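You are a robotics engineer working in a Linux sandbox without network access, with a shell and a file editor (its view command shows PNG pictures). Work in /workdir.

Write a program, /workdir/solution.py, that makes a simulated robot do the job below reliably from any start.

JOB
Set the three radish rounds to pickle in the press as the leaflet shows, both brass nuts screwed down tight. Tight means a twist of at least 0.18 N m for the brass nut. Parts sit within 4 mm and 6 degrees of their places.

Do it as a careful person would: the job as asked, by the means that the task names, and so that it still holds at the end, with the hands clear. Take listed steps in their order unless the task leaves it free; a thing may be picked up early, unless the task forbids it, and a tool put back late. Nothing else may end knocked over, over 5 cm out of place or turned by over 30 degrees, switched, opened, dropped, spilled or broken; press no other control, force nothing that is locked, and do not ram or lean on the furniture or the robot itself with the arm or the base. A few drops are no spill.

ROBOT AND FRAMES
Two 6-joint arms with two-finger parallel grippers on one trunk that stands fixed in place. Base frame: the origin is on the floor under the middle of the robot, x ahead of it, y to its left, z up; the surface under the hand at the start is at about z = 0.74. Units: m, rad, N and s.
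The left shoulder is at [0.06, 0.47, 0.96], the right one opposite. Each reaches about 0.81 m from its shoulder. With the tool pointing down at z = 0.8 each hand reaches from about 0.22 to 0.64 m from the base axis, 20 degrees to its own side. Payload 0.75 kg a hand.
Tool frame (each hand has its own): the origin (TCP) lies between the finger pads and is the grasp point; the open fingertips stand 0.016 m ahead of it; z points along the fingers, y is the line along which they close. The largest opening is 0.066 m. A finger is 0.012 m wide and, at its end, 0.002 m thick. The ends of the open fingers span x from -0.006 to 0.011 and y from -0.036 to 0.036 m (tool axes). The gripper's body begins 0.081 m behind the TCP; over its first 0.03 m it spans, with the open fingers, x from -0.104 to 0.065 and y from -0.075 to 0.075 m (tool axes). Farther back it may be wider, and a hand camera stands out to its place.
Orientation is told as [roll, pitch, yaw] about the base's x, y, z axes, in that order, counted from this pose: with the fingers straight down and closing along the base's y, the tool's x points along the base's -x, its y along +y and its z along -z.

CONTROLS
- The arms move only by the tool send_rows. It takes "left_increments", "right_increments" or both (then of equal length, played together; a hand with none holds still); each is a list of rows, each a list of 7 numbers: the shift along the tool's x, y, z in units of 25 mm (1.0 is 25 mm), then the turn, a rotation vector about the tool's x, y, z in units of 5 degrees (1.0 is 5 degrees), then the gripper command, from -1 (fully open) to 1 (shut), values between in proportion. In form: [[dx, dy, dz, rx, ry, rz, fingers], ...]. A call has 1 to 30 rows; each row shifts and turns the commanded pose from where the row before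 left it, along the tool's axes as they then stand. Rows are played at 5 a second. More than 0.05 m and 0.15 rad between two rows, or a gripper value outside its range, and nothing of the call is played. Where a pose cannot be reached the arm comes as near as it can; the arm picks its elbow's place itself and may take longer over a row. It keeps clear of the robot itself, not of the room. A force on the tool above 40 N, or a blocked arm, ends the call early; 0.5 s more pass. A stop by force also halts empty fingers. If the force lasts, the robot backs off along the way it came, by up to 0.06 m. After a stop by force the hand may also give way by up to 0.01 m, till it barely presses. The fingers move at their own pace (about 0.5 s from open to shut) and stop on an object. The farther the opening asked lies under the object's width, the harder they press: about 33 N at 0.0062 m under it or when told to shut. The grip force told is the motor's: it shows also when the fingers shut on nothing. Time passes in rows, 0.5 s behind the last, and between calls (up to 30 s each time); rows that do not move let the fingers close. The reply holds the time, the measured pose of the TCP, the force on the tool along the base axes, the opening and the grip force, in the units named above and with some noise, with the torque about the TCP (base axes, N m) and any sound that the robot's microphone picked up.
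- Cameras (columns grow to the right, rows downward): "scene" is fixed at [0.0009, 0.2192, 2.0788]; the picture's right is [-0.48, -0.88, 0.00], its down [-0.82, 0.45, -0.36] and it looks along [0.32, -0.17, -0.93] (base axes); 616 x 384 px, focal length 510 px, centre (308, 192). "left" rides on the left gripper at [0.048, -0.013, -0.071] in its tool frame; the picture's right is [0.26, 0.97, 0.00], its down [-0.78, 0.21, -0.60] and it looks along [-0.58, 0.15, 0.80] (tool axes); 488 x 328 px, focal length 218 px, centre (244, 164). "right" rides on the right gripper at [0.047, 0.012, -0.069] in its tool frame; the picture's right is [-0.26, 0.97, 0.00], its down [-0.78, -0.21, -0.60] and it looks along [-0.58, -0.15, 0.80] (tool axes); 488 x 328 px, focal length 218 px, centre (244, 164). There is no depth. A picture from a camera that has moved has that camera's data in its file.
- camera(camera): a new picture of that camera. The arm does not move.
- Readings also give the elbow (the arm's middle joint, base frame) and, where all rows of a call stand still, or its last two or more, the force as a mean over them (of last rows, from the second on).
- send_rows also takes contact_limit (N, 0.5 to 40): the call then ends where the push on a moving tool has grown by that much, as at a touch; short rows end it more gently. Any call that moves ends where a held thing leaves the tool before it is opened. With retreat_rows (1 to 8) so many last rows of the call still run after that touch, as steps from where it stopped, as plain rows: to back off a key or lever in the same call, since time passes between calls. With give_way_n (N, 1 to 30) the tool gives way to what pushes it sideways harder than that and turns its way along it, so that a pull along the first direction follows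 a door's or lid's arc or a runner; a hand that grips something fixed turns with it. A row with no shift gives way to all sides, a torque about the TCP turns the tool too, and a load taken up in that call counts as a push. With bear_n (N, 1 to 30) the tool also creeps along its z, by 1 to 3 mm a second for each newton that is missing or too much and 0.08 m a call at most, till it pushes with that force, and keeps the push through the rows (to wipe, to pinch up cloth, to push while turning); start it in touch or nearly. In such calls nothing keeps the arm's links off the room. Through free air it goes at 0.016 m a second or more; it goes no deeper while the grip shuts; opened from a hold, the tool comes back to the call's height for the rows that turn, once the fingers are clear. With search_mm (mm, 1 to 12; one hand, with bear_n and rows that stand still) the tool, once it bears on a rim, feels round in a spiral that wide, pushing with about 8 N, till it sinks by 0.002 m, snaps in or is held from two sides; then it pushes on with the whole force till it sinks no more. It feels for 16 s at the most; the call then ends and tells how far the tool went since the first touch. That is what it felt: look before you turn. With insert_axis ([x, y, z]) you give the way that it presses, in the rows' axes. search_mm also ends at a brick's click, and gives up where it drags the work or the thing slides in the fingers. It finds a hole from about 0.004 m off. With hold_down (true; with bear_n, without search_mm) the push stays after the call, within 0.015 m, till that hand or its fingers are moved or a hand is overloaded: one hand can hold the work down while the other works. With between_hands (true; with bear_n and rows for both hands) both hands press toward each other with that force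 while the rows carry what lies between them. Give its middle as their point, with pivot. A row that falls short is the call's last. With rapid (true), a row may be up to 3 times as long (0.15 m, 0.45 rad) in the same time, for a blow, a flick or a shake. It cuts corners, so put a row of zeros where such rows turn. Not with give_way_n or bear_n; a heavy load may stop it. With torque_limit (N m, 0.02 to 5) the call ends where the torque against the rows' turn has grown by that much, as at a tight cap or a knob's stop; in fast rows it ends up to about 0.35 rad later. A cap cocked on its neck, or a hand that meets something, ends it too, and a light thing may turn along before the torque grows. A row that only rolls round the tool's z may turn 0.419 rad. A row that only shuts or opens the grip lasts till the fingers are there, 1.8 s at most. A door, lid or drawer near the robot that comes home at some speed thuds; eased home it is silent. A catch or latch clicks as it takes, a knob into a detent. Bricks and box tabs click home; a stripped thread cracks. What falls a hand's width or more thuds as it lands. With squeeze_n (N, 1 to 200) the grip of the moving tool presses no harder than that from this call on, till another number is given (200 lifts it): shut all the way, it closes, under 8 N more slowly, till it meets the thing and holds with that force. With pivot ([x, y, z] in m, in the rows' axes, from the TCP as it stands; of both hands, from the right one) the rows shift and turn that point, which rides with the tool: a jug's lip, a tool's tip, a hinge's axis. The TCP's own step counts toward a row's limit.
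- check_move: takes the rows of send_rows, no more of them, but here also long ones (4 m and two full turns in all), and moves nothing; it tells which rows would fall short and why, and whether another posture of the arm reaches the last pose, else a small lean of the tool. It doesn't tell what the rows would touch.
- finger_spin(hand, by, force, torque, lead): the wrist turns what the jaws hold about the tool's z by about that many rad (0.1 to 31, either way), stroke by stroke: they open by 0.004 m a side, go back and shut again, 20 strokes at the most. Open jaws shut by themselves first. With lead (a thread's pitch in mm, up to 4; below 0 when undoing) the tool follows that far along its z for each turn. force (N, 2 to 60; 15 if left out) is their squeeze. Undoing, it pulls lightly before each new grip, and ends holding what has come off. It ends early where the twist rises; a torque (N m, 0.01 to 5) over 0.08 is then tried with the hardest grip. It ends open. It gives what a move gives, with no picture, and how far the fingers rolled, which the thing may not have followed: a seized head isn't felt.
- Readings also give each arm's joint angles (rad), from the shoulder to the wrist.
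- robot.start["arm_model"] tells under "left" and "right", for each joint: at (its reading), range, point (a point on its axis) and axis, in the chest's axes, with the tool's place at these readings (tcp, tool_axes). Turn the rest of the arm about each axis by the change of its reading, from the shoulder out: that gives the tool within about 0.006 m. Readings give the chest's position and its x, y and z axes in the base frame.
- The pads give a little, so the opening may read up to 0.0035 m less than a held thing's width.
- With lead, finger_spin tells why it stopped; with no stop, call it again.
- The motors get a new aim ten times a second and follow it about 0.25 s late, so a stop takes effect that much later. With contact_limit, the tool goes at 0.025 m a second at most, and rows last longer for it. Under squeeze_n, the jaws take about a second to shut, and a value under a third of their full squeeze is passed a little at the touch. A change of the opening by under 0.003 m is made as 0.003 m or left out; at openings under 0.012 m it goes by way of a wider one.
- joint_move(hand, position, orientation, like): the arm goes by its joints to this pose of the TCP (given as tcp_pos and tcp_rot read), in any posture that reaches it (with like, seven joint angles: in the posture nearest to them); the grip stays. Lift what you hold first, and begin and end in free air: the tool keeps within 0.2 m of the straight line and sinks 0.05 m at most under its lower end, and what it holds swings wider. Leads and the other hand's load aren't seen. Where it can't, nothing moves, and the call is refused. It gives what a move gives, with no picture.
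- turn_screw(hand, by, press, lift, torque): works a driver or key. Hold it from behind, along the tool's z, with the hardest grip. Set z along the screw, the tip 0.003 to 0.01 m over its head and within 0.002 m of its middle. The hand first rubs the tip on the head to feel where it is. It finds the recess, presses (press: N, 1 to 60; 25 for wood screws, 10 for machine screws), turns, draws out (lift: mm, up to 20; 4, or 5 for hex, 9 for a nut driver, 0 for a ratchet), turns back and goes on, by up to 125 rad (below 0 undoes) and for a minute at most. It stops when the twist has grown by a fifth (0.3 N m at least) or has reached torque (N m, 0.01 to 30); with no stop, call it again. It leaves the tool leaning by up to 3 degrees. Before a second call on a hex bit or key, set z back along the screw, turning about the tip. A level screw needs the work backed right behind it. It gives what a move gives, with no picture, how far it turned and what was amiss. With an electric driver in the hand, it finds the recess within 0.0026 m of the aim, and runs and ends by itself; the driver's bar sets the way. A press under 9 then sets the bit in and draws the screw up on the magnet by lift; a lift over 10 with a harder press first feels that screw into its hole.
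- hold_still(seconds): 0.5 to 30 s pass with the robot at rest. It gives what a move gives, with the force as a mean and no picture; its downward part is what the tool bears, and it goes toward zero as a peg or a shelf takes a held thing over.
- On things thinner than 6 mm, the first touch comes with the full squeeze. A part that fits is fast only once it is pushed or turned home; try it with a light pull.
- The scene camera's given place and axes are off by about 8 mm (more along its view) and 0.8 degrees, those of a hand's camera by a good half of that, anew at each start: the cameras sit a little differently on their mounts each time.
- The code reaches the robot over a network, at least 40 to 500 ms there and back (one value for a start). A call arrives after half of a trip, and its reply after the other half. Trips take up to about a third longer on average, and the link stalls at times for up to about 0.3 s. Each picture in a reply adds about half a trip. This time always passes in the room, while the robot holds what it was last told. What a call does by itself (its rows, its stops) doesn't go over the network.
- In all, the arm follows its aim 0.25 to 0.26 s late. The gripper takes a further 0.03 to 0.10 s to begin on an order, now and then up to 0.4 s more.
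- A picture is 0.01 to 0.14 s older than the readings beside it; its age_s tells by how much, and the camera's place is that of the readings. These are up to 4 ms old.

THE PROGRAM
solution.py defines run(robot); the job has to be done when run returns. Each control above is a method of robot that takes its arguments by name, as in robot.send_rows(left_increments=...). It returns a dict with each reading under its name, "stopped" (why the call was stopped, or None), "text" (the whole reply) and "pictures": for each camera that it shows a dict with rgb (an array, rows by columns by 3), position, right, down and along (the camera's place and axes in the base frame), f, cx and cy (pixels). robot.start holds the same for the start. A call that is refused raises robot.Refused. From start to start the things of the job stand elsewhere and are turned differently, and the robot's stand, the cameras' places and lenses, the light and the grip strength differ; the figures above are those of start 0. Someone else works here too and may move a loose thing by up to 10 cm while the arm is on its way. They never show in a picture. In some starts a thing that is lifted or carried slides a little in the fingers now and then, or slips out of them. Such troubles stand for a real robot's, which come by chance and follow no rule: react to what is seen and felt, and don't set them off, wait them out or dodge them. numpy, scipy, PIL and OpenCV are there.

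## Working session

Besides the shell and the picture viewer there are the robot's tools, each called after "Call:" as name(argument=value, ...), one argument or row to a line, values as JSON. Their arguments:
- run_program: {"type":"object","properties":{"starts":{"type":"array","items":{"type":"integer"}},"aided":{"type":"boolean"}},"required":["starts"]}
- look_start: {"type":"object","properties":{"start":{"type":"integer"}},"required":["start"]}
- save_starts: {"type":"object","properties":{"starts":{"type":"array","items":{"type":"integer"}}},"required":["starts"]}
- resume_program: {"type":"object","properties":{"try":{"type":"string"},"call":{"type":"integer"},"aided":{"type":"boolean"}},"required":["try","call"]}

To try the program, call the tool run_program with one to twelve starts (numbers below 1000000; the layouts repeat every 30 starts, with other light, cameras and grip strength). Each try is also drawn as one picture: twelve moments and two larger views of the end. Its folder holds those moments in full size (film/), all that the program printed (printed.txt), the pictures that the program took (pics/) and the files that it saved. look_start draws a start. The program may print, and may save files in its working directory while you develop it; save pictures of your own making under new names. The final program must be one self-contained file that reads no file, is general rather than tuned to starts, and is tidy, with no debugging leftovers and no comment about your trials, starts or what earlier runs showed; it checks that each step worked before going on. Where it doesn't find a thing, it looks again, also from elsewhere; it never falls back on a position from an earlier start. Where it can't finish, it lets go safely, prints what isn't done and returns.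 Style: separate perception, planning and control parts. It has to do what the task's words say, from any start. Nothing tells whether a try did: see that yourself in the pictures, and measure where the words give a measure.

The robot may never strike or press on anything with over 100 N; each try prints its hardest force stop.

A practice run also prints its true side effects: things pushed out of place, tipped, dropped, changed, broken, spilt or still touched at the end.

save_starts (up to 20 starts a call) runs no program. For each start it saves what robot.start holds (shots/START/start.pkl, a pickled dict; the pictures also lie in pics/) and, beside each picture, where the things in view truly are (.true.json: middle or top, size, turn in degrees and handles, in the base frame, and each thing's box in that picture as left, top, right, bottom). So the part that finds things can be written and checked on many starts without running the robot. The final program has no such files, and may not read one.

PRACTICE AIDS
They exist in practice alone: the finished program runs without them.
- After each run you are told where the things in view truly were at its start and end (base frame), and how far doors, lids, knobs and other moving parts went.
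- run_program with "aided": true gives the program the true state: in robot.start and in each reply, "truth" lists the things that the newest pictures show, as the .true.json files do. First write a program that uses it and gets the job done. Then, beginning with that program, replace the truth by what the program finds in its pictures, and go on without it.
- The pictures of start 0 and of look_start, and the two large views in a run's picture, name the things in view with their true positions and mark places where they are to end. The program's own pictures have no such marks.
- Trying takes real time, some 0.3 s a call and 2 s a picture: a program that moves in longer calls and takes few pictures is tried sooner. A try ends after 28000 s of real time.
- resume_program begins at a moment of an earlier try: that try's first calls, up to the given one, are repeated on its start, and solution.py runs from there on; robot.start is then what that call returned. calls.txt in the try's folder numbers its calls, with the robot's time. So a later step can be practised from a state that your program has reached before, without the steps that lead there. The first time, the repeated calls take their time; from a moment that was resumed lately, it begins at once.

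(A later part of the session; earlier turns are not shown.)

View /workdir/tmp/a.png

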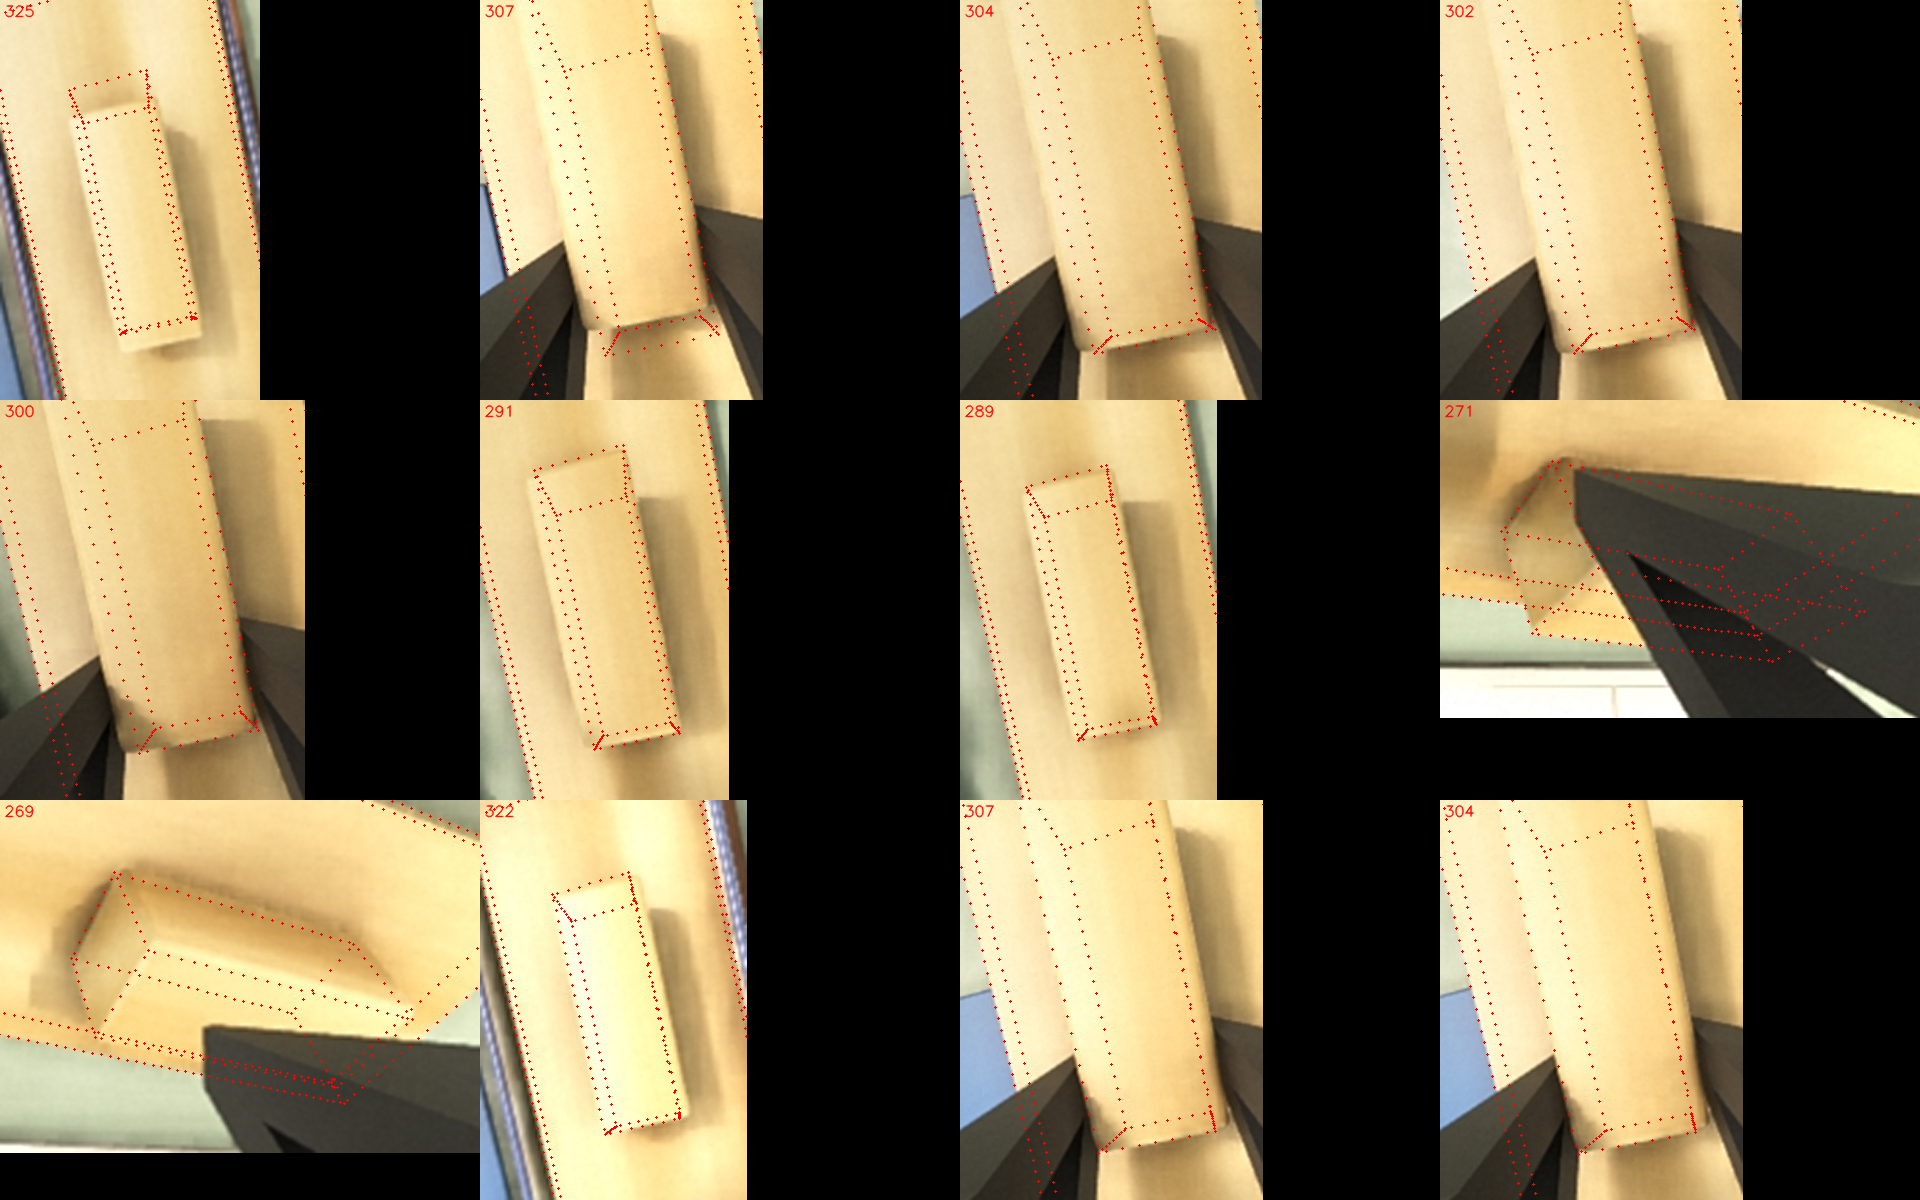

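```bash
cd /workdir && wc -l src/* && cat src/00_head* src/20_parts* src/42_grips*
```

```text
   15 src/00_head.py
  103 src/10_geometry.py
  174 src/20_parts.py
   87 src/21_robot.py
  237 src/30_fitting.py
  131 src/31_calibration.py
  256 src/32_survey.py
   60 src/40_poses.py
  120 src/41_room.py
   54 src/42_grips.py
  235 src/43_planner.py
  177 src/50_arm.py
   94 src/60_bench.py
  113 src/61_skills.py
  117 src/62_fitting_in.py
   59 src/70_job.py
 2032 total
"""Assemble the pickle press: grid, three radish rounds, plate, cross bar and two nuts.

The file has five parts: geometry, models, perception, planning and control, and the job,
which strings them together in the order of the leaflet.
"""
import functools
import itertools
import math
from collections import namedtuple

import cv2
import numpy as np
from scipy.spatial.transform import Rotation




# ======================================================================================
# Models: the parts (sizes in mm, origin in the middle of the underside, x lengthwise)
# ======================================================================================

# Kinds of edge: of a block, of a drum, of a patch, of one that shows only from near, and a line.
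CORNER, OUTLINE, MARK, FINE_MARK, RIDGE = range(5)

# A cue, reckoned from the logarithms of the colours, is high on the thing.
CUES = {
    "blue": lambda r, g, b: np.clip(b - (r + g) / 2, -0.3, 1.0),
    "brown": lambda r, g, b: np.clip(r - g, 0.0, 0.5),
    "green": lambda r, g, b: np.clip(g - (r + b) / 2, 0.1, 0.7),
    "bright green": lambda r, g, b: np.clip(1.14 * g - 0.36 * r - 0.43 * b, 1.5, 3.0),
    "tan": lambda r, g, b: np.clip(np.minimum(r - 0.3 * g - 0.7 * b, 0.85 - 1.5 * (r - g)), 0.03, 0.5),
    "gold": lambda r, g, b: np.clip(np.minimum(0.5 * r + 0.3 * g - 0.8 * b, 3 * g - 2 * r - b), 0.2, 1.0),
    "white": lambda r, g, b: np.clip(0.3 * r + 1.2 * b, 5.0, 9.0),
    "dark": lambda r, g, b: -0.4 * (r + g) - 0.2 * b,
    "mirror": lambda r, g, b: 0 * r,
}
POST_X = 108.3
CUE_NAMES = list(CUES)
SLAB_AXES = np.array([[1, 0, 0], [0, 1, 0], [0, 0, 1], [1, 1, 0], [1, -1, 0]], float)
SLAB_AXES /= np.linalg.norm(SLAB_AXES, axis=1, keepdims=True)


def rectangle(length, width, spacing, margin=1.5):
    """Points round a rectangle, and their outward normals."""
    points, normals = [], []
    for (nx, ny), (reach, span) in zip(((1, 0), (0, 1), (-1, 0), (0, -1)),
                                       itertools.cycle(((length, width), (width, length)))):
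        run = max(span / 2 - margin, 0)
        for along in np.linspace(-run, run, 1 + round(2 * run / spacing)):
            points.append((nx * reach / 2 - ny * along, ny * reach / 2 + nx * along, 0))
            normals.append((nx, ny, 0))
    return np.array(points, float), np.array(normals, float)


def circle(diameter, count):
    normals = np.array([heading(2 * math.pi * k / count) for k in range(count)])
    return normals * diameter / 2, normals


class Shape:
    """Upright blocks and drums, with the edges by which a camera can place them."""

    def __init__(self, name, symmetry):
        self.name = name
        self.symmetry = symmetry  # turn about z that leaves it the same; 0 if it is round
        self.centres, self.slabs, self.footprints, self._edges = [], [], [], []

    def line(self, points, tangents, face, other, cue, kind, solid=-1):
        tags = np.tile([CUE_NAMES.index(cue), kind, solid], (len(points), 1))
        columns = np.broadcast_arrays(points * MM, tangents, face, other)
        self._edges.append(np.hstack([*columns, tags]))

    def _solid(self, at, height, slabs, corners, walls, ring, cue, kind):
        at, index = np.array(at, float), len(self.centres)
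        self.centres.append((at + UP * height / 2) * MM)
        self.slabs.append(np.array(slabs) * MM)
        self.footprints.append(np.vstack([corners + at, corners + at + UP * height]) * MM)
        if cue is None:
            return
        points, normals = ring
        for level, face in ((0, -UP), (height, UP)):
            self.line(points + at + UP * level, np.cross(UP, normals), face, normals, cue, kind, index)
        rise = np.arange(2.5, height - 2, 3.5)[:, None] * UP
        for k, corner in enumerate(corners):
            self.line(corner + at + rise, UP, walls[k], walls[(k + 1) % len(walls)], cue, kind, index)

    def block(self, at, length, width, height, cue=None, spacing=4):
        corners = np.array([[1, 1, 0], [-1, 1, 0], [-1, -1, 0], [1, -1, 0]]) * [length, width, 0]
        slabs = length / 2, width / 2, height / 2, length + width, length + width
        self._solid(at, height, slabs, corners / 2, circle(1, 4)[1],
                    rectangle(length, width, spacing), cue, CORNER)

    def drum(self, at, diameter, height, cue=None):
        ring = circle(diameter, 36)
        corners = ring[0] @ rot_z(math.pi / 36).T
        slabs = np.array([diameter, diameter, height, diameter, diameter]) / 2
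        self._solid(at, height, slabs, corners, ring[1], ring, cue, OUTLINE)

    def patch(self, at, ring, cue, kind=MARK):
        """The border of a level patch on the first solid; the cue falls along the ring's normals."""
        self.line(ring[0] + at, np.cross(UP, ring[1]), UP, ring[1], cue, kind, 0)

    def top_at(self, point):
        """Height of the highest broad face over a point; 0 beside the shape."""
        within = (np.abs(point - self.centres) < self.slabs[:, :3])[:, :2].all(1)
        within &= self.slabs[:, :2].min(1) > 0.008
        return max((self.centres[:, 2] + self.slabs[:, 2])[within], default=0.0)

    def finish(self):
        table = np.vstack(self._edges)
        self.point, self.tangent, self.face, self.other = np.split(table[:, :12], 4, axis=1)
        self.cue, self.kind, self.solid = table[:, 12:].astype(int).T
        self.centres, self.slabs = np.array(self.centres), np.array(self.slabs)
        self.corners = np.vstack(self.footprints) if self.footprints else self.point
        self.size = np.r_[np.ptp(self.corners[:, :2], axis=0), self.corners[:, 2].max()]
        return self


def tub_shape():
    shape = Shape("tub", math.pi)
    shape.block((0, 0, 0), 250, 116, 14, "brown", spacing=5)
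    shape.block((0, 0, 14), 171, 82, 8)
    for side in (-1, 1):
        shape.block((0, side * 43, 14), 178, 3.5, 52)
        shape.block((side * 87.3, 0, 14), 3.5, 89, 52)
        for bottom, top, diameter in ((14, 87, 18), (87, 117.3, 7)):
            shape.drum((side * POST_X, 0, bottom), diameter, top - bottom)
        shape.patch((side * POST_X, 0, 87), circle(18, 20), "mirror")
        shape.patch((side * POST_X, 0, 117.3), circle(6.1, 10), "mirror", FINE_MARK)
    points, normals = rectangle(174.2, 85.5, 4, margin=7)
    shape.line(points + UP * 65.2, np.cross(UP, normals), UP, normals, "blue", RIDGE)
    return shape.finish()


def grid_shape():
    shape = Shape("grid", math.pi)
    shape.block((0, 0, 0), 166, 78, 5, "green", spacing=3)
    for side in (-1, 1):
        shape.block((side * 28, 0, 5), 4, 72, 18, "green", spacing=3)
    points, normals = circle(5, 4)
    for bay, x, y in itertools.product((-56, 0, 56), (-13, 0, 13), (-24, -8, 8, 24)):
        shape.patch((bay + x, y, 5), (points, -normals), "bright green", FINE_MARK)
    return shape.finish()


def radish_shape():
    shape = Shape("radish round", 0)
    shape.drum((0, 0, 0), 46, 22)
    shape.patch((0, 0, 22), circle(44.4, 48), "white")
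    return shape.finish()


def plate_shape():
    shape = Shape("plate", math.pi)
    shape.block((0, 0, 0), 164, 76, 10, "tan", spacing=3)
    shape.block((0, 0, 10), 70, 22, 30, "tan", spacing=3)
    return shape.finish()


def bar_shape():
    shape = Shape("bar", math.pi)
    shape.block((0, 0, 0), 250, 32, 16, "brown", spacing=3)
    for side in (-1, 1):
        shape.patch((side * POST_X, 0, 16), circle(9.5, 16), "mirror")
    return shape.finish()


def nut_shape():
    shape = Shape("nut", 0)
    shape.drum((0, 0, 5.5), 27.4, 12.5, "gold")
    shape.patch((0, 0, 18), circle(8.8, 20), "dark")
    return shape.finish()


def post_shape():
    shape = Shape("post", 0)
    shape.drum((0, 0, 14), 18, 73, "mirror")
    return shape.finish()


def board_shape():
    shape = Shape("cutting board", math.pi)
    shape.block((0, 0, 0), 200, 66, 6, "blue")
    return shape.finish()


TUB, GRID, RADISH, PLATE = tub_shape(), grid_shape(), radish_shape(), plate_shape()
BAR, NUT, POST, BOARD = bar_shape(), nut_shape(), post_shape(), board_shape()
POST_PLACES = [pose((side * POST_X * MM, 0, 0)) for side in (-1, 1)]


# ======================================================================================
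# Planning: how each part can be held, and where it belongs
# ======================================================================================

PINCH = np.array([2.5, 0.0, 8.0]) * MM  # the point of the tool that is put on a grip's spot
# Shut fingers that slide a thing: how far they lean, and how far the hand is swung (degrees).
PRESS_STYLES = [(0, 0), (20, 0), (33, 0), (40, 0), (47, 0),
                *((lean, side * swing) for lean, swing in ((34, 90), (40, 90), (40, 30), (47, 60))
                  for side in (-1, 1))]
LEANS = (-30, -25, -20, -15, -8, 0, 8, 15, 20, 25, 30, 35, 40, 45)


class Grips:
    """Tool poses along a thing's own axes. The fingers always close level."""

    def __init__(self, shape, spots, facings, width, squeeze):
        styles = list(itertools.product(spots, np.radians(facings), np.radians(LEANS)))
        turns = [tool_turn(facing, lean) for _, facing, lean in styles]
        self.poses = np.array([pose(np.array(spot) * MM - R @ PINCH, R)
                               for (spot, _, _), R in zip(styles, turns)])
        self.spots = np.array([spot for spot, _, _ in styles]) * MM
        self.leans = np.array([lean for _, _, lean in styles])
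        self.costs = 0.6 * self.leans ** 2 + 8 * np.linalg.norm(self.spots[:, :2], axis=1)
        self.turns = np.array([turn_pose(yaw) for yaw in
                               np.arange(0, 6.28, shape.symmetry or math.pi / 12)])
        self.width, self.squeeze = width * MM, squeeze


GRIPS = {
    GRID: Grips(GRID, [(28, y, 18) for y in (-20, -10, 0, 10, 20)], (-90, 90), 4, 30),
    RADISH: Grips(RADISH, [(0, 0, 20)], (0,), 46, 12),
    PLATE: Grips(PLATE, [(x, 0, 25) for x in (-22, -11, 0, 11, 22)], (0,), 22, 30),
    BAR: Grips(BAR, [(x, 0, 11) for x in (-POST_X, -72, -35, 0, 35, 72)], (0,), 32, 40),
    NUT: Grips(NUT, [(-2.5, 0, 14)], (0,), 28, 20),
    POST: Grips(POST, [(0, 0, 50), (0, 0, 77)], (0,), 18, 40),
}

# A seat lies along the tub's axes; a part enters it from so high, and styles tells which grips do.
Seat = namedtuple("Seat", "name shape pose entry styles")


def seat(name, shape, x, z, entry, styles=True):
    return Seat(name, shape, pose(np.array([x, 0, z]) * MM), (entry - z) * MM, styles)


GRID_SEAT = seat("the grid in the tub", GRID, 0, 22, 66)
RADISH_SEATS = [seat(f"a radish round in bay {k + 2}", RADISH, 56 * k, 27, 66) for k in (0, -1, 1)]
PLATE_SEAT = seat("the plate on the rounds", PLATE, 0, 49, 66)
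BAR_SEAT = seat("the bar on the posts", BAR, 0, 89, 117,
                (GRIPS[BAR].leans >= 0) & (GRIPS[BAR].spots[:, 0] < -0.1))
NUT_SEATS = [seat(f"nut {k + 1} screwed tight", NUT, POST_X * side, 105, 117, GRIPS[NUT].leans == 0)
             for k, side in enumerate((-1, 1))]
```

```bash
cd /workdir && cat src/40_poses* src/41_room* src/43_planner*
```

```text
# ======================================================================================
# Planning: poses that a hand can reach
# ======================================================================================

def bearing(hand, point):
    """Direction of a point as seen from the shoulder."""
    return math.atan2(*(point[:2] - SHOULDER[hand][:2])[::-1])


def tool_turn(facing, lean=0.0, toward=None):
    """The camera looks along facing; the fingers lean from the vertical toward a direction."""
    toward = facing if toward is None else toward
    return rot_exp(lean * heading(toward - math.pi / 2)) @ rot_z(facing) @ POINTING_DOWN


def reach_slack(model, T):
    """How far the arm is from its limits at one pose or a stack of poses (rad)."""
    q1, q2, q3, q4, q5, q6 = np.moveaxis(joints_for(model.hand, T) - model.offsets, -1, 0)
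    return np.min([1.16 - q2, (q3 - 0.56) / 2, 2.6 - q3, 2.0 - np.abs(q1), 1.9 - np.abs(q4),
                   (q5 - 0.15) / 2, 2.12 - q5, 2.85 - np.abs(q6)], axis=0)


def within_reach(model, T):
    """T, drawn back toward the shoulder as far as the elbow needs."""
    while (joints_for(model.hand, T) - model.offsets)[2] < 0.62:
        T = shifted(T, -0.003 * heading(bearing(model.hand, wrist_of(T))))
    return T


def park_pose(hand):
    position = np.array([0.27, -0.60 * SIDE[hand], 1.05])
    return pose(position, tool_turn(0.0))


def view_pose(hand, point, swing, lean, distance):
    """A tool pose whose camera sees the point beside the fingertips."""
    outward = bearing(hand, point)
    R = tool_turn(outward + SIDE[hand] * swing, lean, outward)
    sight = unit([-0.3, -0.1 * SIDE[hand], 1.0])
    return pose(point - R @ (CAMERA_MOUNT[hand][:3, 3] + distance * sight), R)


def easing(length):
    """Shares of a way that is so many rows long, with the last rows slowing down."""
    left = np.r_[np.arange(math.ceil(length - 0.6) - 1, -1, -1) + 0.6, 0.15]
    return np.r_[1 - left[left < length] / max(length, 1e-6), 1.0]


def straight_path(hand, start, goal, pace):
    step = difference(start, goal)
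    length = max(np.linalg.norm(step[:3]) / pace, np.linalg.norm(step[3:]) / (4 * pace))
    return [joints_for(hand, blend(start, goal, share)) for share in easing(length)]


def joint_path(start, goal, pace):
    length = max(np.linalg.norm((goal - start)[:3]) * 0.5 / pace,
                 np.linalg.norm((goal - start)[3:]) / (3.5 * pace))
    return [start + share * (goal - start) for share in easing(length)]


# ======================================================================================
# Planning: the room that a hand needs
# ======================================================================================

def box_points(low, high, spacing):
    """Points on the faces of a box."""
    axes = [np.linspace(a, b, 2 + int((b - a) / spacing)) for a, b in zip(low, high)]
    points = np.array(list(itertools.product(*axes)))
    return points[((points == low) | (points == high)).any(1)]


@functools.lru_cache(maxsize=None)
def hand_points(hand, opening):
    """Points on a hand, in its tool frame; all but the fingers are taken a little too large."""
    points = []
    for behind_tip in (0, 5, 10, 16, 22, 29, 36, 44, 53, 62, 72):
        flare = max(behind_tip - 44, 0) * 0.4
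        for x in np.linspace(-4 - 0.172 * behind_tip - flare, 9 + 0.243 * behind_tip + flare / 4, 4):
            for y in opening / MM / 2 + np.array([0, min(1.7 + 0.455 * behind_tip, 24)]):
                points += [(x, y, 16 - behind_tip), (x, -y, 16 - behind_tip)]
    camera_y = CAMERA_MOUNT[hand][1, 3] / MM
    rail = box_points((-32, -79, -100), (32, 79, -66), 13)
    camera = box_points((34, camera_y - 16, -100), (66, camera_y + 16, -54), 13)
    housing = box_points((-119, -29, -139), (-32, 29, -80), 15)
    wrist = [circle(84, 14)[0] - depth * UP for depth in range(115, 220, 20)]
    return np.vstack([points, rail, camera, housing, *wrist]) * MM


def underside_points(shape):
    half = shape.size / 2
    if not shape.symmetry:
        return np.vstack([circle(shape.size[0], 16)[0], circle(half[0], 6)[0]])
    return box_points((-half[0], -half[1], 0), (half[0], half[1], 0), 0.009)


def moving_points(arm):
    """Points on the open hand and under what it holds."""
    points = hand_points(arm.hand, FULL_OPENING)
    return np.vstack([points, apply(arm.hold, underside_points(arm.load.shape))]) if arm.load else points


class Terrain:
    """The heights of all that stands on the table, but for some excluded things."""

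    RASTER = Raster(0.001)
    MARGINS = (0.0, 0.002, 0.004, 0.007, 0.012)

    def __init__(self, world, *excluded):
        solids = [apply(T, corners) for shape, T in world.others(*excluded)
                  for corners in shape.footprints]
        heights = np.full(self.RASTER.shape, TABLE_Z, np.float32)
        for corners in sorted(solids, key=lambda corners: corners[:, 2].max()):
            cv2.fillConvexPoly(heights, self.RASTER.hull(corners), corners[:, 2].max())
        self.heights = np.maximum(heights, self.RASTER.resampled(world.clutter))
        self.bare = self.RASTER.resampled(world.bare) > 0
        self.layers = [cv2.dilate(self.heights, self.RASTER.disc(m)) for m in self.MARGINS]

    def reserve(self, points):
        """Nothing is to be put down within the hull of these points."""
        self.bare = cv2.fillConvexPoly(self.bare.astype(np.uint8), self.RASTER.hull(points), 0) > 0

    def room(self, tools, points):
        """For each tool pose, the widest margin that its points keep; below 0 if they collide."""
        placed = apply_all(tools, points)
        cells = self.RASTER.cells(placed)
        cleared = sum((placed[..., 2] > layer[cells]).all(1) for layer in self.layers)
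        return np.r_[-1.0, self.MARGINS][cleared]

    def crowding(self, shape, poses, margin):
        """For each pose of a thing, how much of it lacks this margin of free, level ground."""
        free = (self.bare & (np.abs(self.heights - poses[0, 2, 3]) < 0.003)).astype(np.uint8)
        gaps = cv2.distanceTransform(free, cv2.DIST_L2, 3) * self.RASTER.cell
        cells = self.RASTER.cells(apply_all(poses, underside_points(shape)))
        return np.maximum(1 - gaps[cells] / margin, 0).sum(1)


def route(model, terrain, points, start, goal, pace):
    """Joint angles that lead from start to goal, up and over whatever lies between."""
    for level in np.arange(min(start[2, 3], goal[2, 3]), 1.1, 0.015):
        ends = [T if T[2, 3] >= level else within_reach(model, raised(T, level - T[2, 3]))
                for T in (start, goal)]
        first, last = joints_for(model.hand, np.array(ends))
        tools = np.array([forward(model.hand, q) for q in np.linspace(first, last, 40)])
        if terrain.room(raised(tools, -0.018), points).min() >= Terrain.MARGINS[-1]:
            break
    path = joint_path(first, last, pace)
    if ends[0] is not start:
        path = straight_path(model.hand, start, ends[0], 0.6 * pace) + path
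    if ends[1] is not goal:
        path += straight_path(model.hand, ends[1], goal, 0.6 * pace)
    return path


def vantage(world, arm, thing, near, focus):
    """The tool pose, turned like near and not far from it, that tells best where the thing is.

    The focus is the pose, along the thing's axes, that matters the most.
    """
    offsets = np.array(list(itertools.product(*[np.arange(-0.12, 0.13, 0.03)] * 2, (0.02, 0.045, 0.08))))
    tools = shifted(near, offsets)
    room = Terrain(world, arm.load).room(raised(tools, -0.015), moving_points(arm))
    usable = (reach_slack(arm.model, tools) > 0.01) & (room >= Terrain.MARGINS[-1])
    picture, shape = arm.blank_picture(), thing.shape
    stiffness = np.linalg.inv(resting_doubt(shape, 6, 4))

    def cost(k):
        picture.place = tools[k] @ arm.model.mount
        others = world.others(thing, arm.load) + ([(arm.load.shape, tools[k] @ arm.hold)] if arm.load else [])
        index = telling_edges(picture, shape, thing.pose, others)
        if len(index) < 20:
            return np.inf
        J = edge_jacobian(picture, thing.pose, shape.point[index],
                          edge_frames(picture, shape, thing.pose, index)[1])
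        variance = np.diag(carried(np.linalg.inv(J.T @ J / 9 + stiffness), np.eye(4), focus))
        doubt = math.sqrt(variance[:2].sum() + bool(shape.symmetry) * variance[5] * 0.1 ** 2)
        return doubt + 0.012 * np.linalg.norm(offsets[k] - 0.035 * UP)

    return tools[min(np.flatnonzero(usable), key=cost)] if usable.any() else raised(near, 0.045)


# ======================================================================================
# Planning: the next move that brings a part nearer to its seat
# ======================================================================================

# The hand takes the thing at thing.pose @ turn @ grip and lets it go at target @ grip.
Carry = namedtuple("Carry", "merit thing hand grip turn opening target seat")
Option = namedtuple("Option", "merit turn")
Slide = namedtuple("Slide", "thing hand press shift")
Drag = namedtuple("Drag", "hand post grip shift")

TUB_REACH = (0.475, 0.008)  # no farther ahead and aside, each hand gets straight over its post
BOARD_LEEWAY = 0.028


def flood(regions, source):
    """Steps from the source cell to each cell, where each step keeps within one of the regions."""
    steps = np.full(regions[0].shape, np.inf)
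    steps[source] = 0
    for count in range(1, sum(steps.shape)):
        kernel = cv2.getStructuringElement(cv2.MORPH_CROSS if count % 2 else cv2.MORPH_RECT, (3, 3))
        for region in regions:
            front = cv2.dilate((region & (steps < count)).astype(np.uint8), kernel) > 0
            steps[front & region & np.isinf(steps)] = count
    return steps


def upright(T):
    return flat_pose(*T[:2, 3], yaw_of(T), T[2, 3])


def widened(points, margin):
    return np.vstack([points + offset for offset in circle(2 * margin, 8)[0]])


class Planner:
    """Chooses hands, grips and stopovers by the reach and the room that they leave."""

    def __init__(self, world, models):
        self.world, self.models = world, models
        self.random = np.random.default_rng(0)
        self.board_moved = False  # it is eased aside once at the most

    def _merits(self, hand, terrain, shape, T, opening, rise=0.05):
        """Merit of each grip (rows) at each turn that leaves the thing the same (columns)."""
        grips, model = GRIPS[shape], self.models[hand]
        tools = (T @ grips.turns)[None] @ grips.poses[:, None]
        slack = np.minimum(reach_slack(model, tools), reach_slack(model, raised(tools, rise)))
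        room = np.full(slack.shape, -1.0)
        room[slack > 0] = terrain.room(tools[slack > 0], hand_points(hand, opening))
        merits = np.minimum(slack / 0.08, 1) + 0.1 * slack + 14 * np.sqrt(np.abs(room))
        return np.where(room < 0, -np.inf, merits - grips.costs[:, None] / 2)

    def _options(self, terrain, shape, T, opening, rise=0.05, styles=True):
        """For each hand and grip: its merit at the best of those turns, and that turn."""
        merits = np.array([self._merits(hand, terrain, shape, T, opening, rise) for hand in SIDE])
        return Option(np.where(styles, merits.max(2), -np.inf), merits.argmax(2))

    def _seat_options(self, terrain, seat):
        return self._options(terrain, seat.shape, self.world.tub.pose @ seat.pose,
                             GRIPS[seat.shape].width + 0.002, seat.entry + 0.005, seat.styles)

    def _pick_options(self, terrain, thing):
        """Open wide where there is room, else narrowly."""
        found = []
        for gap, cost in ((0.016, 0.0), (0.007, 0.6)):
            opening = GRIPS[thing.shape].width + gap
            option = self._options(terrain, thing.shape, upright(thing.pose), opening)
            found.append((Option(option.merit - cost, option.turn), opening))
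        return found

    @staticmethod
    def _pairing(first, second):
        """Merits of holding on from one pose to the other; the worse end counts the more."""
        return np.minimum(first.merit, second.merit) + (first.merit + second.merit) / 2

    def _carry(self, thing, picks, place, target, seat=None):
        grips, carries = GRIPS[thing.shape], []
        for pick, opening in picks:
            merits = self._pairing(pick, place)
            best = np.unravel_index(merits.argmax(), merits.shape)
            carries.append(Carry(merits[best], thing, list(SIDE)[best[0]], grips.poses[best[1]],
                                 grips.turns[pick.turn[best]], opening,
                                 target @ grips.turns[place.turn[best]], seat))
        return self._best(carries)

    @staticmethod
    def _best(carries):
        return max((c for c in carries if c and c.merit > -np.inf), key=lambda c: c.merit, default=None)

    def direct(self, thing, seat):
        terrain = Terrain(self.world, thing)
        return self._carry(thing, self._pick_options(terrain, thing), self._seat_options(terrain, seat),
                           self.world.tub.pose @ seat.pose, seat)

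    def _free_spots(self, terrain, thing):
        """Poses on the table or the board at which the thing would lie well clear of all else."""
        places = list(itertools.product(np.arange(0.24, 0.64, 0.015), np.arange(-0.4, 0.41, 0.015)))
        yaws = np.arange(0, thing.shape.symmetry or 0.1, math.pi / 8)
        spots = []
        for level, margin in ((TABLE_Z, 0.016), (TABLE_Z + BOARD.size[2], 0.008)):
            poses = np.array([flat_pose(x, y, yaw, level) for x, y in places for yaw in yaws])
            spots += list(poses[terrain.crowding(thing.shape, poses, margin) == 0])
        return [spots[k] for k in self.random.permutation(len(spots))[:300]]

    def stopover(self, thing, seat=None, keep_off=None):
        """A carry to a free spot: one from which the seat is reached, or one off the given points."""
        terrain, shape = Terrain(self.world, thing), thing.shape
        if keep_off is not None:
            terrain.reserve(keep_off)
        picks = self._pick_options(terrain, thing)
        if not any(np.isfinite(pick.merit).any() for pick, _ in picks):
            return None
        onward, carries = seat and self._seat_options(terrain, seat), []
        for spot in self._free_spots(terrain, thing):
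            place = self._options(terrain, shape, spot, picks[0][1])
            carry = self._carry(thing, picks, place, spot)
            if carry:
                legs = sorted((carry.merit, self._pairing(place, onward if seat else place).max()))
                way = np.linalg.norm(spot[:3, 3] - thing.position)
                carries.append(carry._replace(merit=0.8 * legs[0] + 0.2 * legs[1] - way - 0.8))
        return self._best(carries)

    def _presses(self, thing, shifts, passable):
        """Ways to put shut fingertips on top of the thing, and at which shifts each is feasible."""
        shape, presses, feasible = thing.shape, [], []
        around = Terrain(self.world, thing)
        itself = Terrain(self.world, *(t for t in self.world.things if t is not thing))
        spots = np.array(list(itertools.product((0, -1, 1), (0, -1, 1), (0,))), float)
        spots = (spots if shape.symmetry else unit(spots)) * (shape.size / 2 - 0.011)
        for spot, (lean, swing), hand in itertools.product(spots, np.radians(PRESS_STYLES), SIDE):
            point = apply(thing.pose, spot + shape.top_at(spot) * UP)
            R = tool_turn(bearing(hand, point) + swing, lean, bearing(hand, point))
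            press = pose(point - R @ [PINCH[0], 0, FINGERTIP], R)
            press = raised(press, np.abs(R[2, :2]) @ [0.0065, 0.0022])
            if itself.room(raised(press, 0.003)[None], hand_points(hand, 0.0)) > 0:
                tools, model = shifted(press, shifts), self.models[hand]
                fine = passable & (reach_slack(model, raised(tools, -0.012)) > 0.005)
                fine &= reach_slack(model, raised(tools, 0.03)) > 0
                fine[fine] = around.room(raised(tools[fine], 0.003), hand_points(hand, 0.0)) >= 0.004
                presses.append((hand, press))
                feasible.append(fine)
        return presses, np.array(feasible)

    def slide(self, thing, seat):
        """A straight slide toward the nearest place from which the thing can be carried home."""
        terrain, shape, half = Terrain(self.world, thing), thing.shape, 26
        here, cells = (half, half), np.dstack(np.indices((2 * half + 1,) * 2))
        shifts = (cells - here) @ np.eye(2, 3) * 0.01
        poses = shifted(flat_pose(*thing.position[:2], yaw_of(thing.pose)), shifts)
        crowding = terrain.crowding(shape, poses.reshape(-1, 4, 4), 0.008).reshape(poses.shape[:2])
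        presses, feasible = self._presses(thing, shifts, crowding <= crowding[here] + 0.5)
        regions = [feasible[[hand == other for other, _ in presses]].any(0) for hand in SIDE]
        way, onward = flood(regions, here), self._seat_options(terrain, seat)
        merits = np.full(way.shape, -np.inf)
        for cell in map(tuple, cells[np.isfinite(way) & (crowding == 0) & (cells.sum(2) % 2 == 0)]):
            pick = self._options(terrain, shape, poses[cell], GRIPS[shape].width + 0.016)
            merits[cell] = self._pairing(pick, onward).max() - 0.04 * way[cell]
        if np.isinf(merits.max()):
            return None
        rest = flood(regions, np.unravel_index(merits.argmax(), merits.shape))
        for cell in sorted(map(tuple, cells[rest < rest[here] - 1]), key=lambda c: rest[c] + 0.3 * way[c]):
            rows, columns = np.round(np.linspace(here, cell, 2 * half)).astype(int).T
            for k in np.flatnonzero(feasible[:, rows, columns].all(1)):
                return Slide(thing, *presses[k], shifts[cell])
        return None

    def unblock(self, thing):
        """A carry that takes a loose neighbour away from the thing."""
        around = widened(apply(thing.pose, thing.shape.corners), 0.09)
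        for other in self.world.loose_within(around, thing):
            carry = self.stopover(other, keep_off=around)
            if carry:
                return carry
        return None

    def next_move(self, things, seat):
        """The best move toward putting one of these alike things on the seat."""
        direct = self._best(self.direct(thing, seat) for thing in things)
        if direct and direct.merit > 2.8:
            return direct
        if np.isinf(self._seat_options(Terrain(self.world), seat).merit.max()):
            return None
        return (self._best([direct, *(self.stopover(thing, seat) for thing in things)])
                or next(filter(None, (self.slide(thing, seat) for thing in things)), None)
                or self.unblock(things[0]))

    def _tub_place(self, tub):
        """The place for the tub between the arms, and how far the board keeps it from there."""
        posts = np.array([(tub @ post)[:2, 3] for post in POST_PLACES])
        posts[:, 0] = np.minimum(posts[:, 0], TUB_REACH[0])
        place = flat_pose(posts[:, 0].mean(), np.clip(tub[1, 3], -TUB_REACH[1], TUB_REACH[1]),
                          math.atan2(*(posts[1] - posts[0])[::-1]), tub[2, 3])
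        terrain = Terrain(self.world, *(t for t in self.world.things if t is not self.world.board))
        allowed = terrain.crowding(TUB, tub[None], 0.006)[0] + 0.5
        for short in np.arange(0, 0.08, 0.004):
            lane = np.array([blend(tub, shifted(place, [short, 0, 0]), k / 5) for k in range(1, 6)])
            if terrain.crowding(TUB, lane, 0.006).max() <= allowed:
                return lane[-1], short
        return place, 0.0

    def _board_slide(self, distance):
        shifts = np.linspace(0, [-min(distance, BOARD_LEEWAY), 0, 0], 4)
        presses, feasible = self._presses(self.world.board, shifts, np.ones(4, bool))
        usable = np.flatnonzero(feasible.all(1))
        return Slide(self.world.board, *presses[usable[0]], shifts[-1]) if len(usable) else None

    def tub_move(self):
        """The next move that brings the tub within easy reach of both arms; None once it is."""
        tub = self.world.tub
        place, short = self._tub_place(upright(tub.pose))
        if short > 0.01 and not self.board_moved:
            self.board_moved = True
            return self._board_slide(short + 0.004) or self.tub_move()
        if max(np.linalg.norm(((place - tub.pose) @ post)[:2, 3]) for post in POST_PLACES) < 0.009:
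            return None
        lane = np.vstack([apply(T, TUB.footprints[0]) for T in (tub.pose, place)])
        for thing in self.world.loose_within(lane, tub):
            carry = self.stopover(thing, keep_off=widened(lane, 0.02))
            if carry:
                return carry
        with_tub, without = Terrain(self.world), Terrain(self.world, tub)
        grips, drags = GRIPS[POST], []
        for post, hand in itertools.product(POST_PLACES, SIDE):
            start = upright(tub.pose) @ post
            shift = (place @ post - start)[:3, 3]
            merits = np.minimum(self._merits(hand, with_tub, POST, start, grips.width + 0.016),
                                self._merits(hand, without, POST, shifted(start, shift), grips.width))
            style, turn = np.unravel_index(merits.argmax(), merits.shape)
            pulling = shift @ unit(start[:3, 3] - tub.position)
            if merits.max() > -np.inf and np.linalg.norm(shift) > 0.005:
                drags.append((pulling + np.linalg.norm(shift) + 0.001 * merits.max(),
                              Drag(hand, post, grips.turns[turn] @ grips.poses[style], shift)))
        return max(drags, key=lambda drag: drag[0])[1] if drags else None
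```

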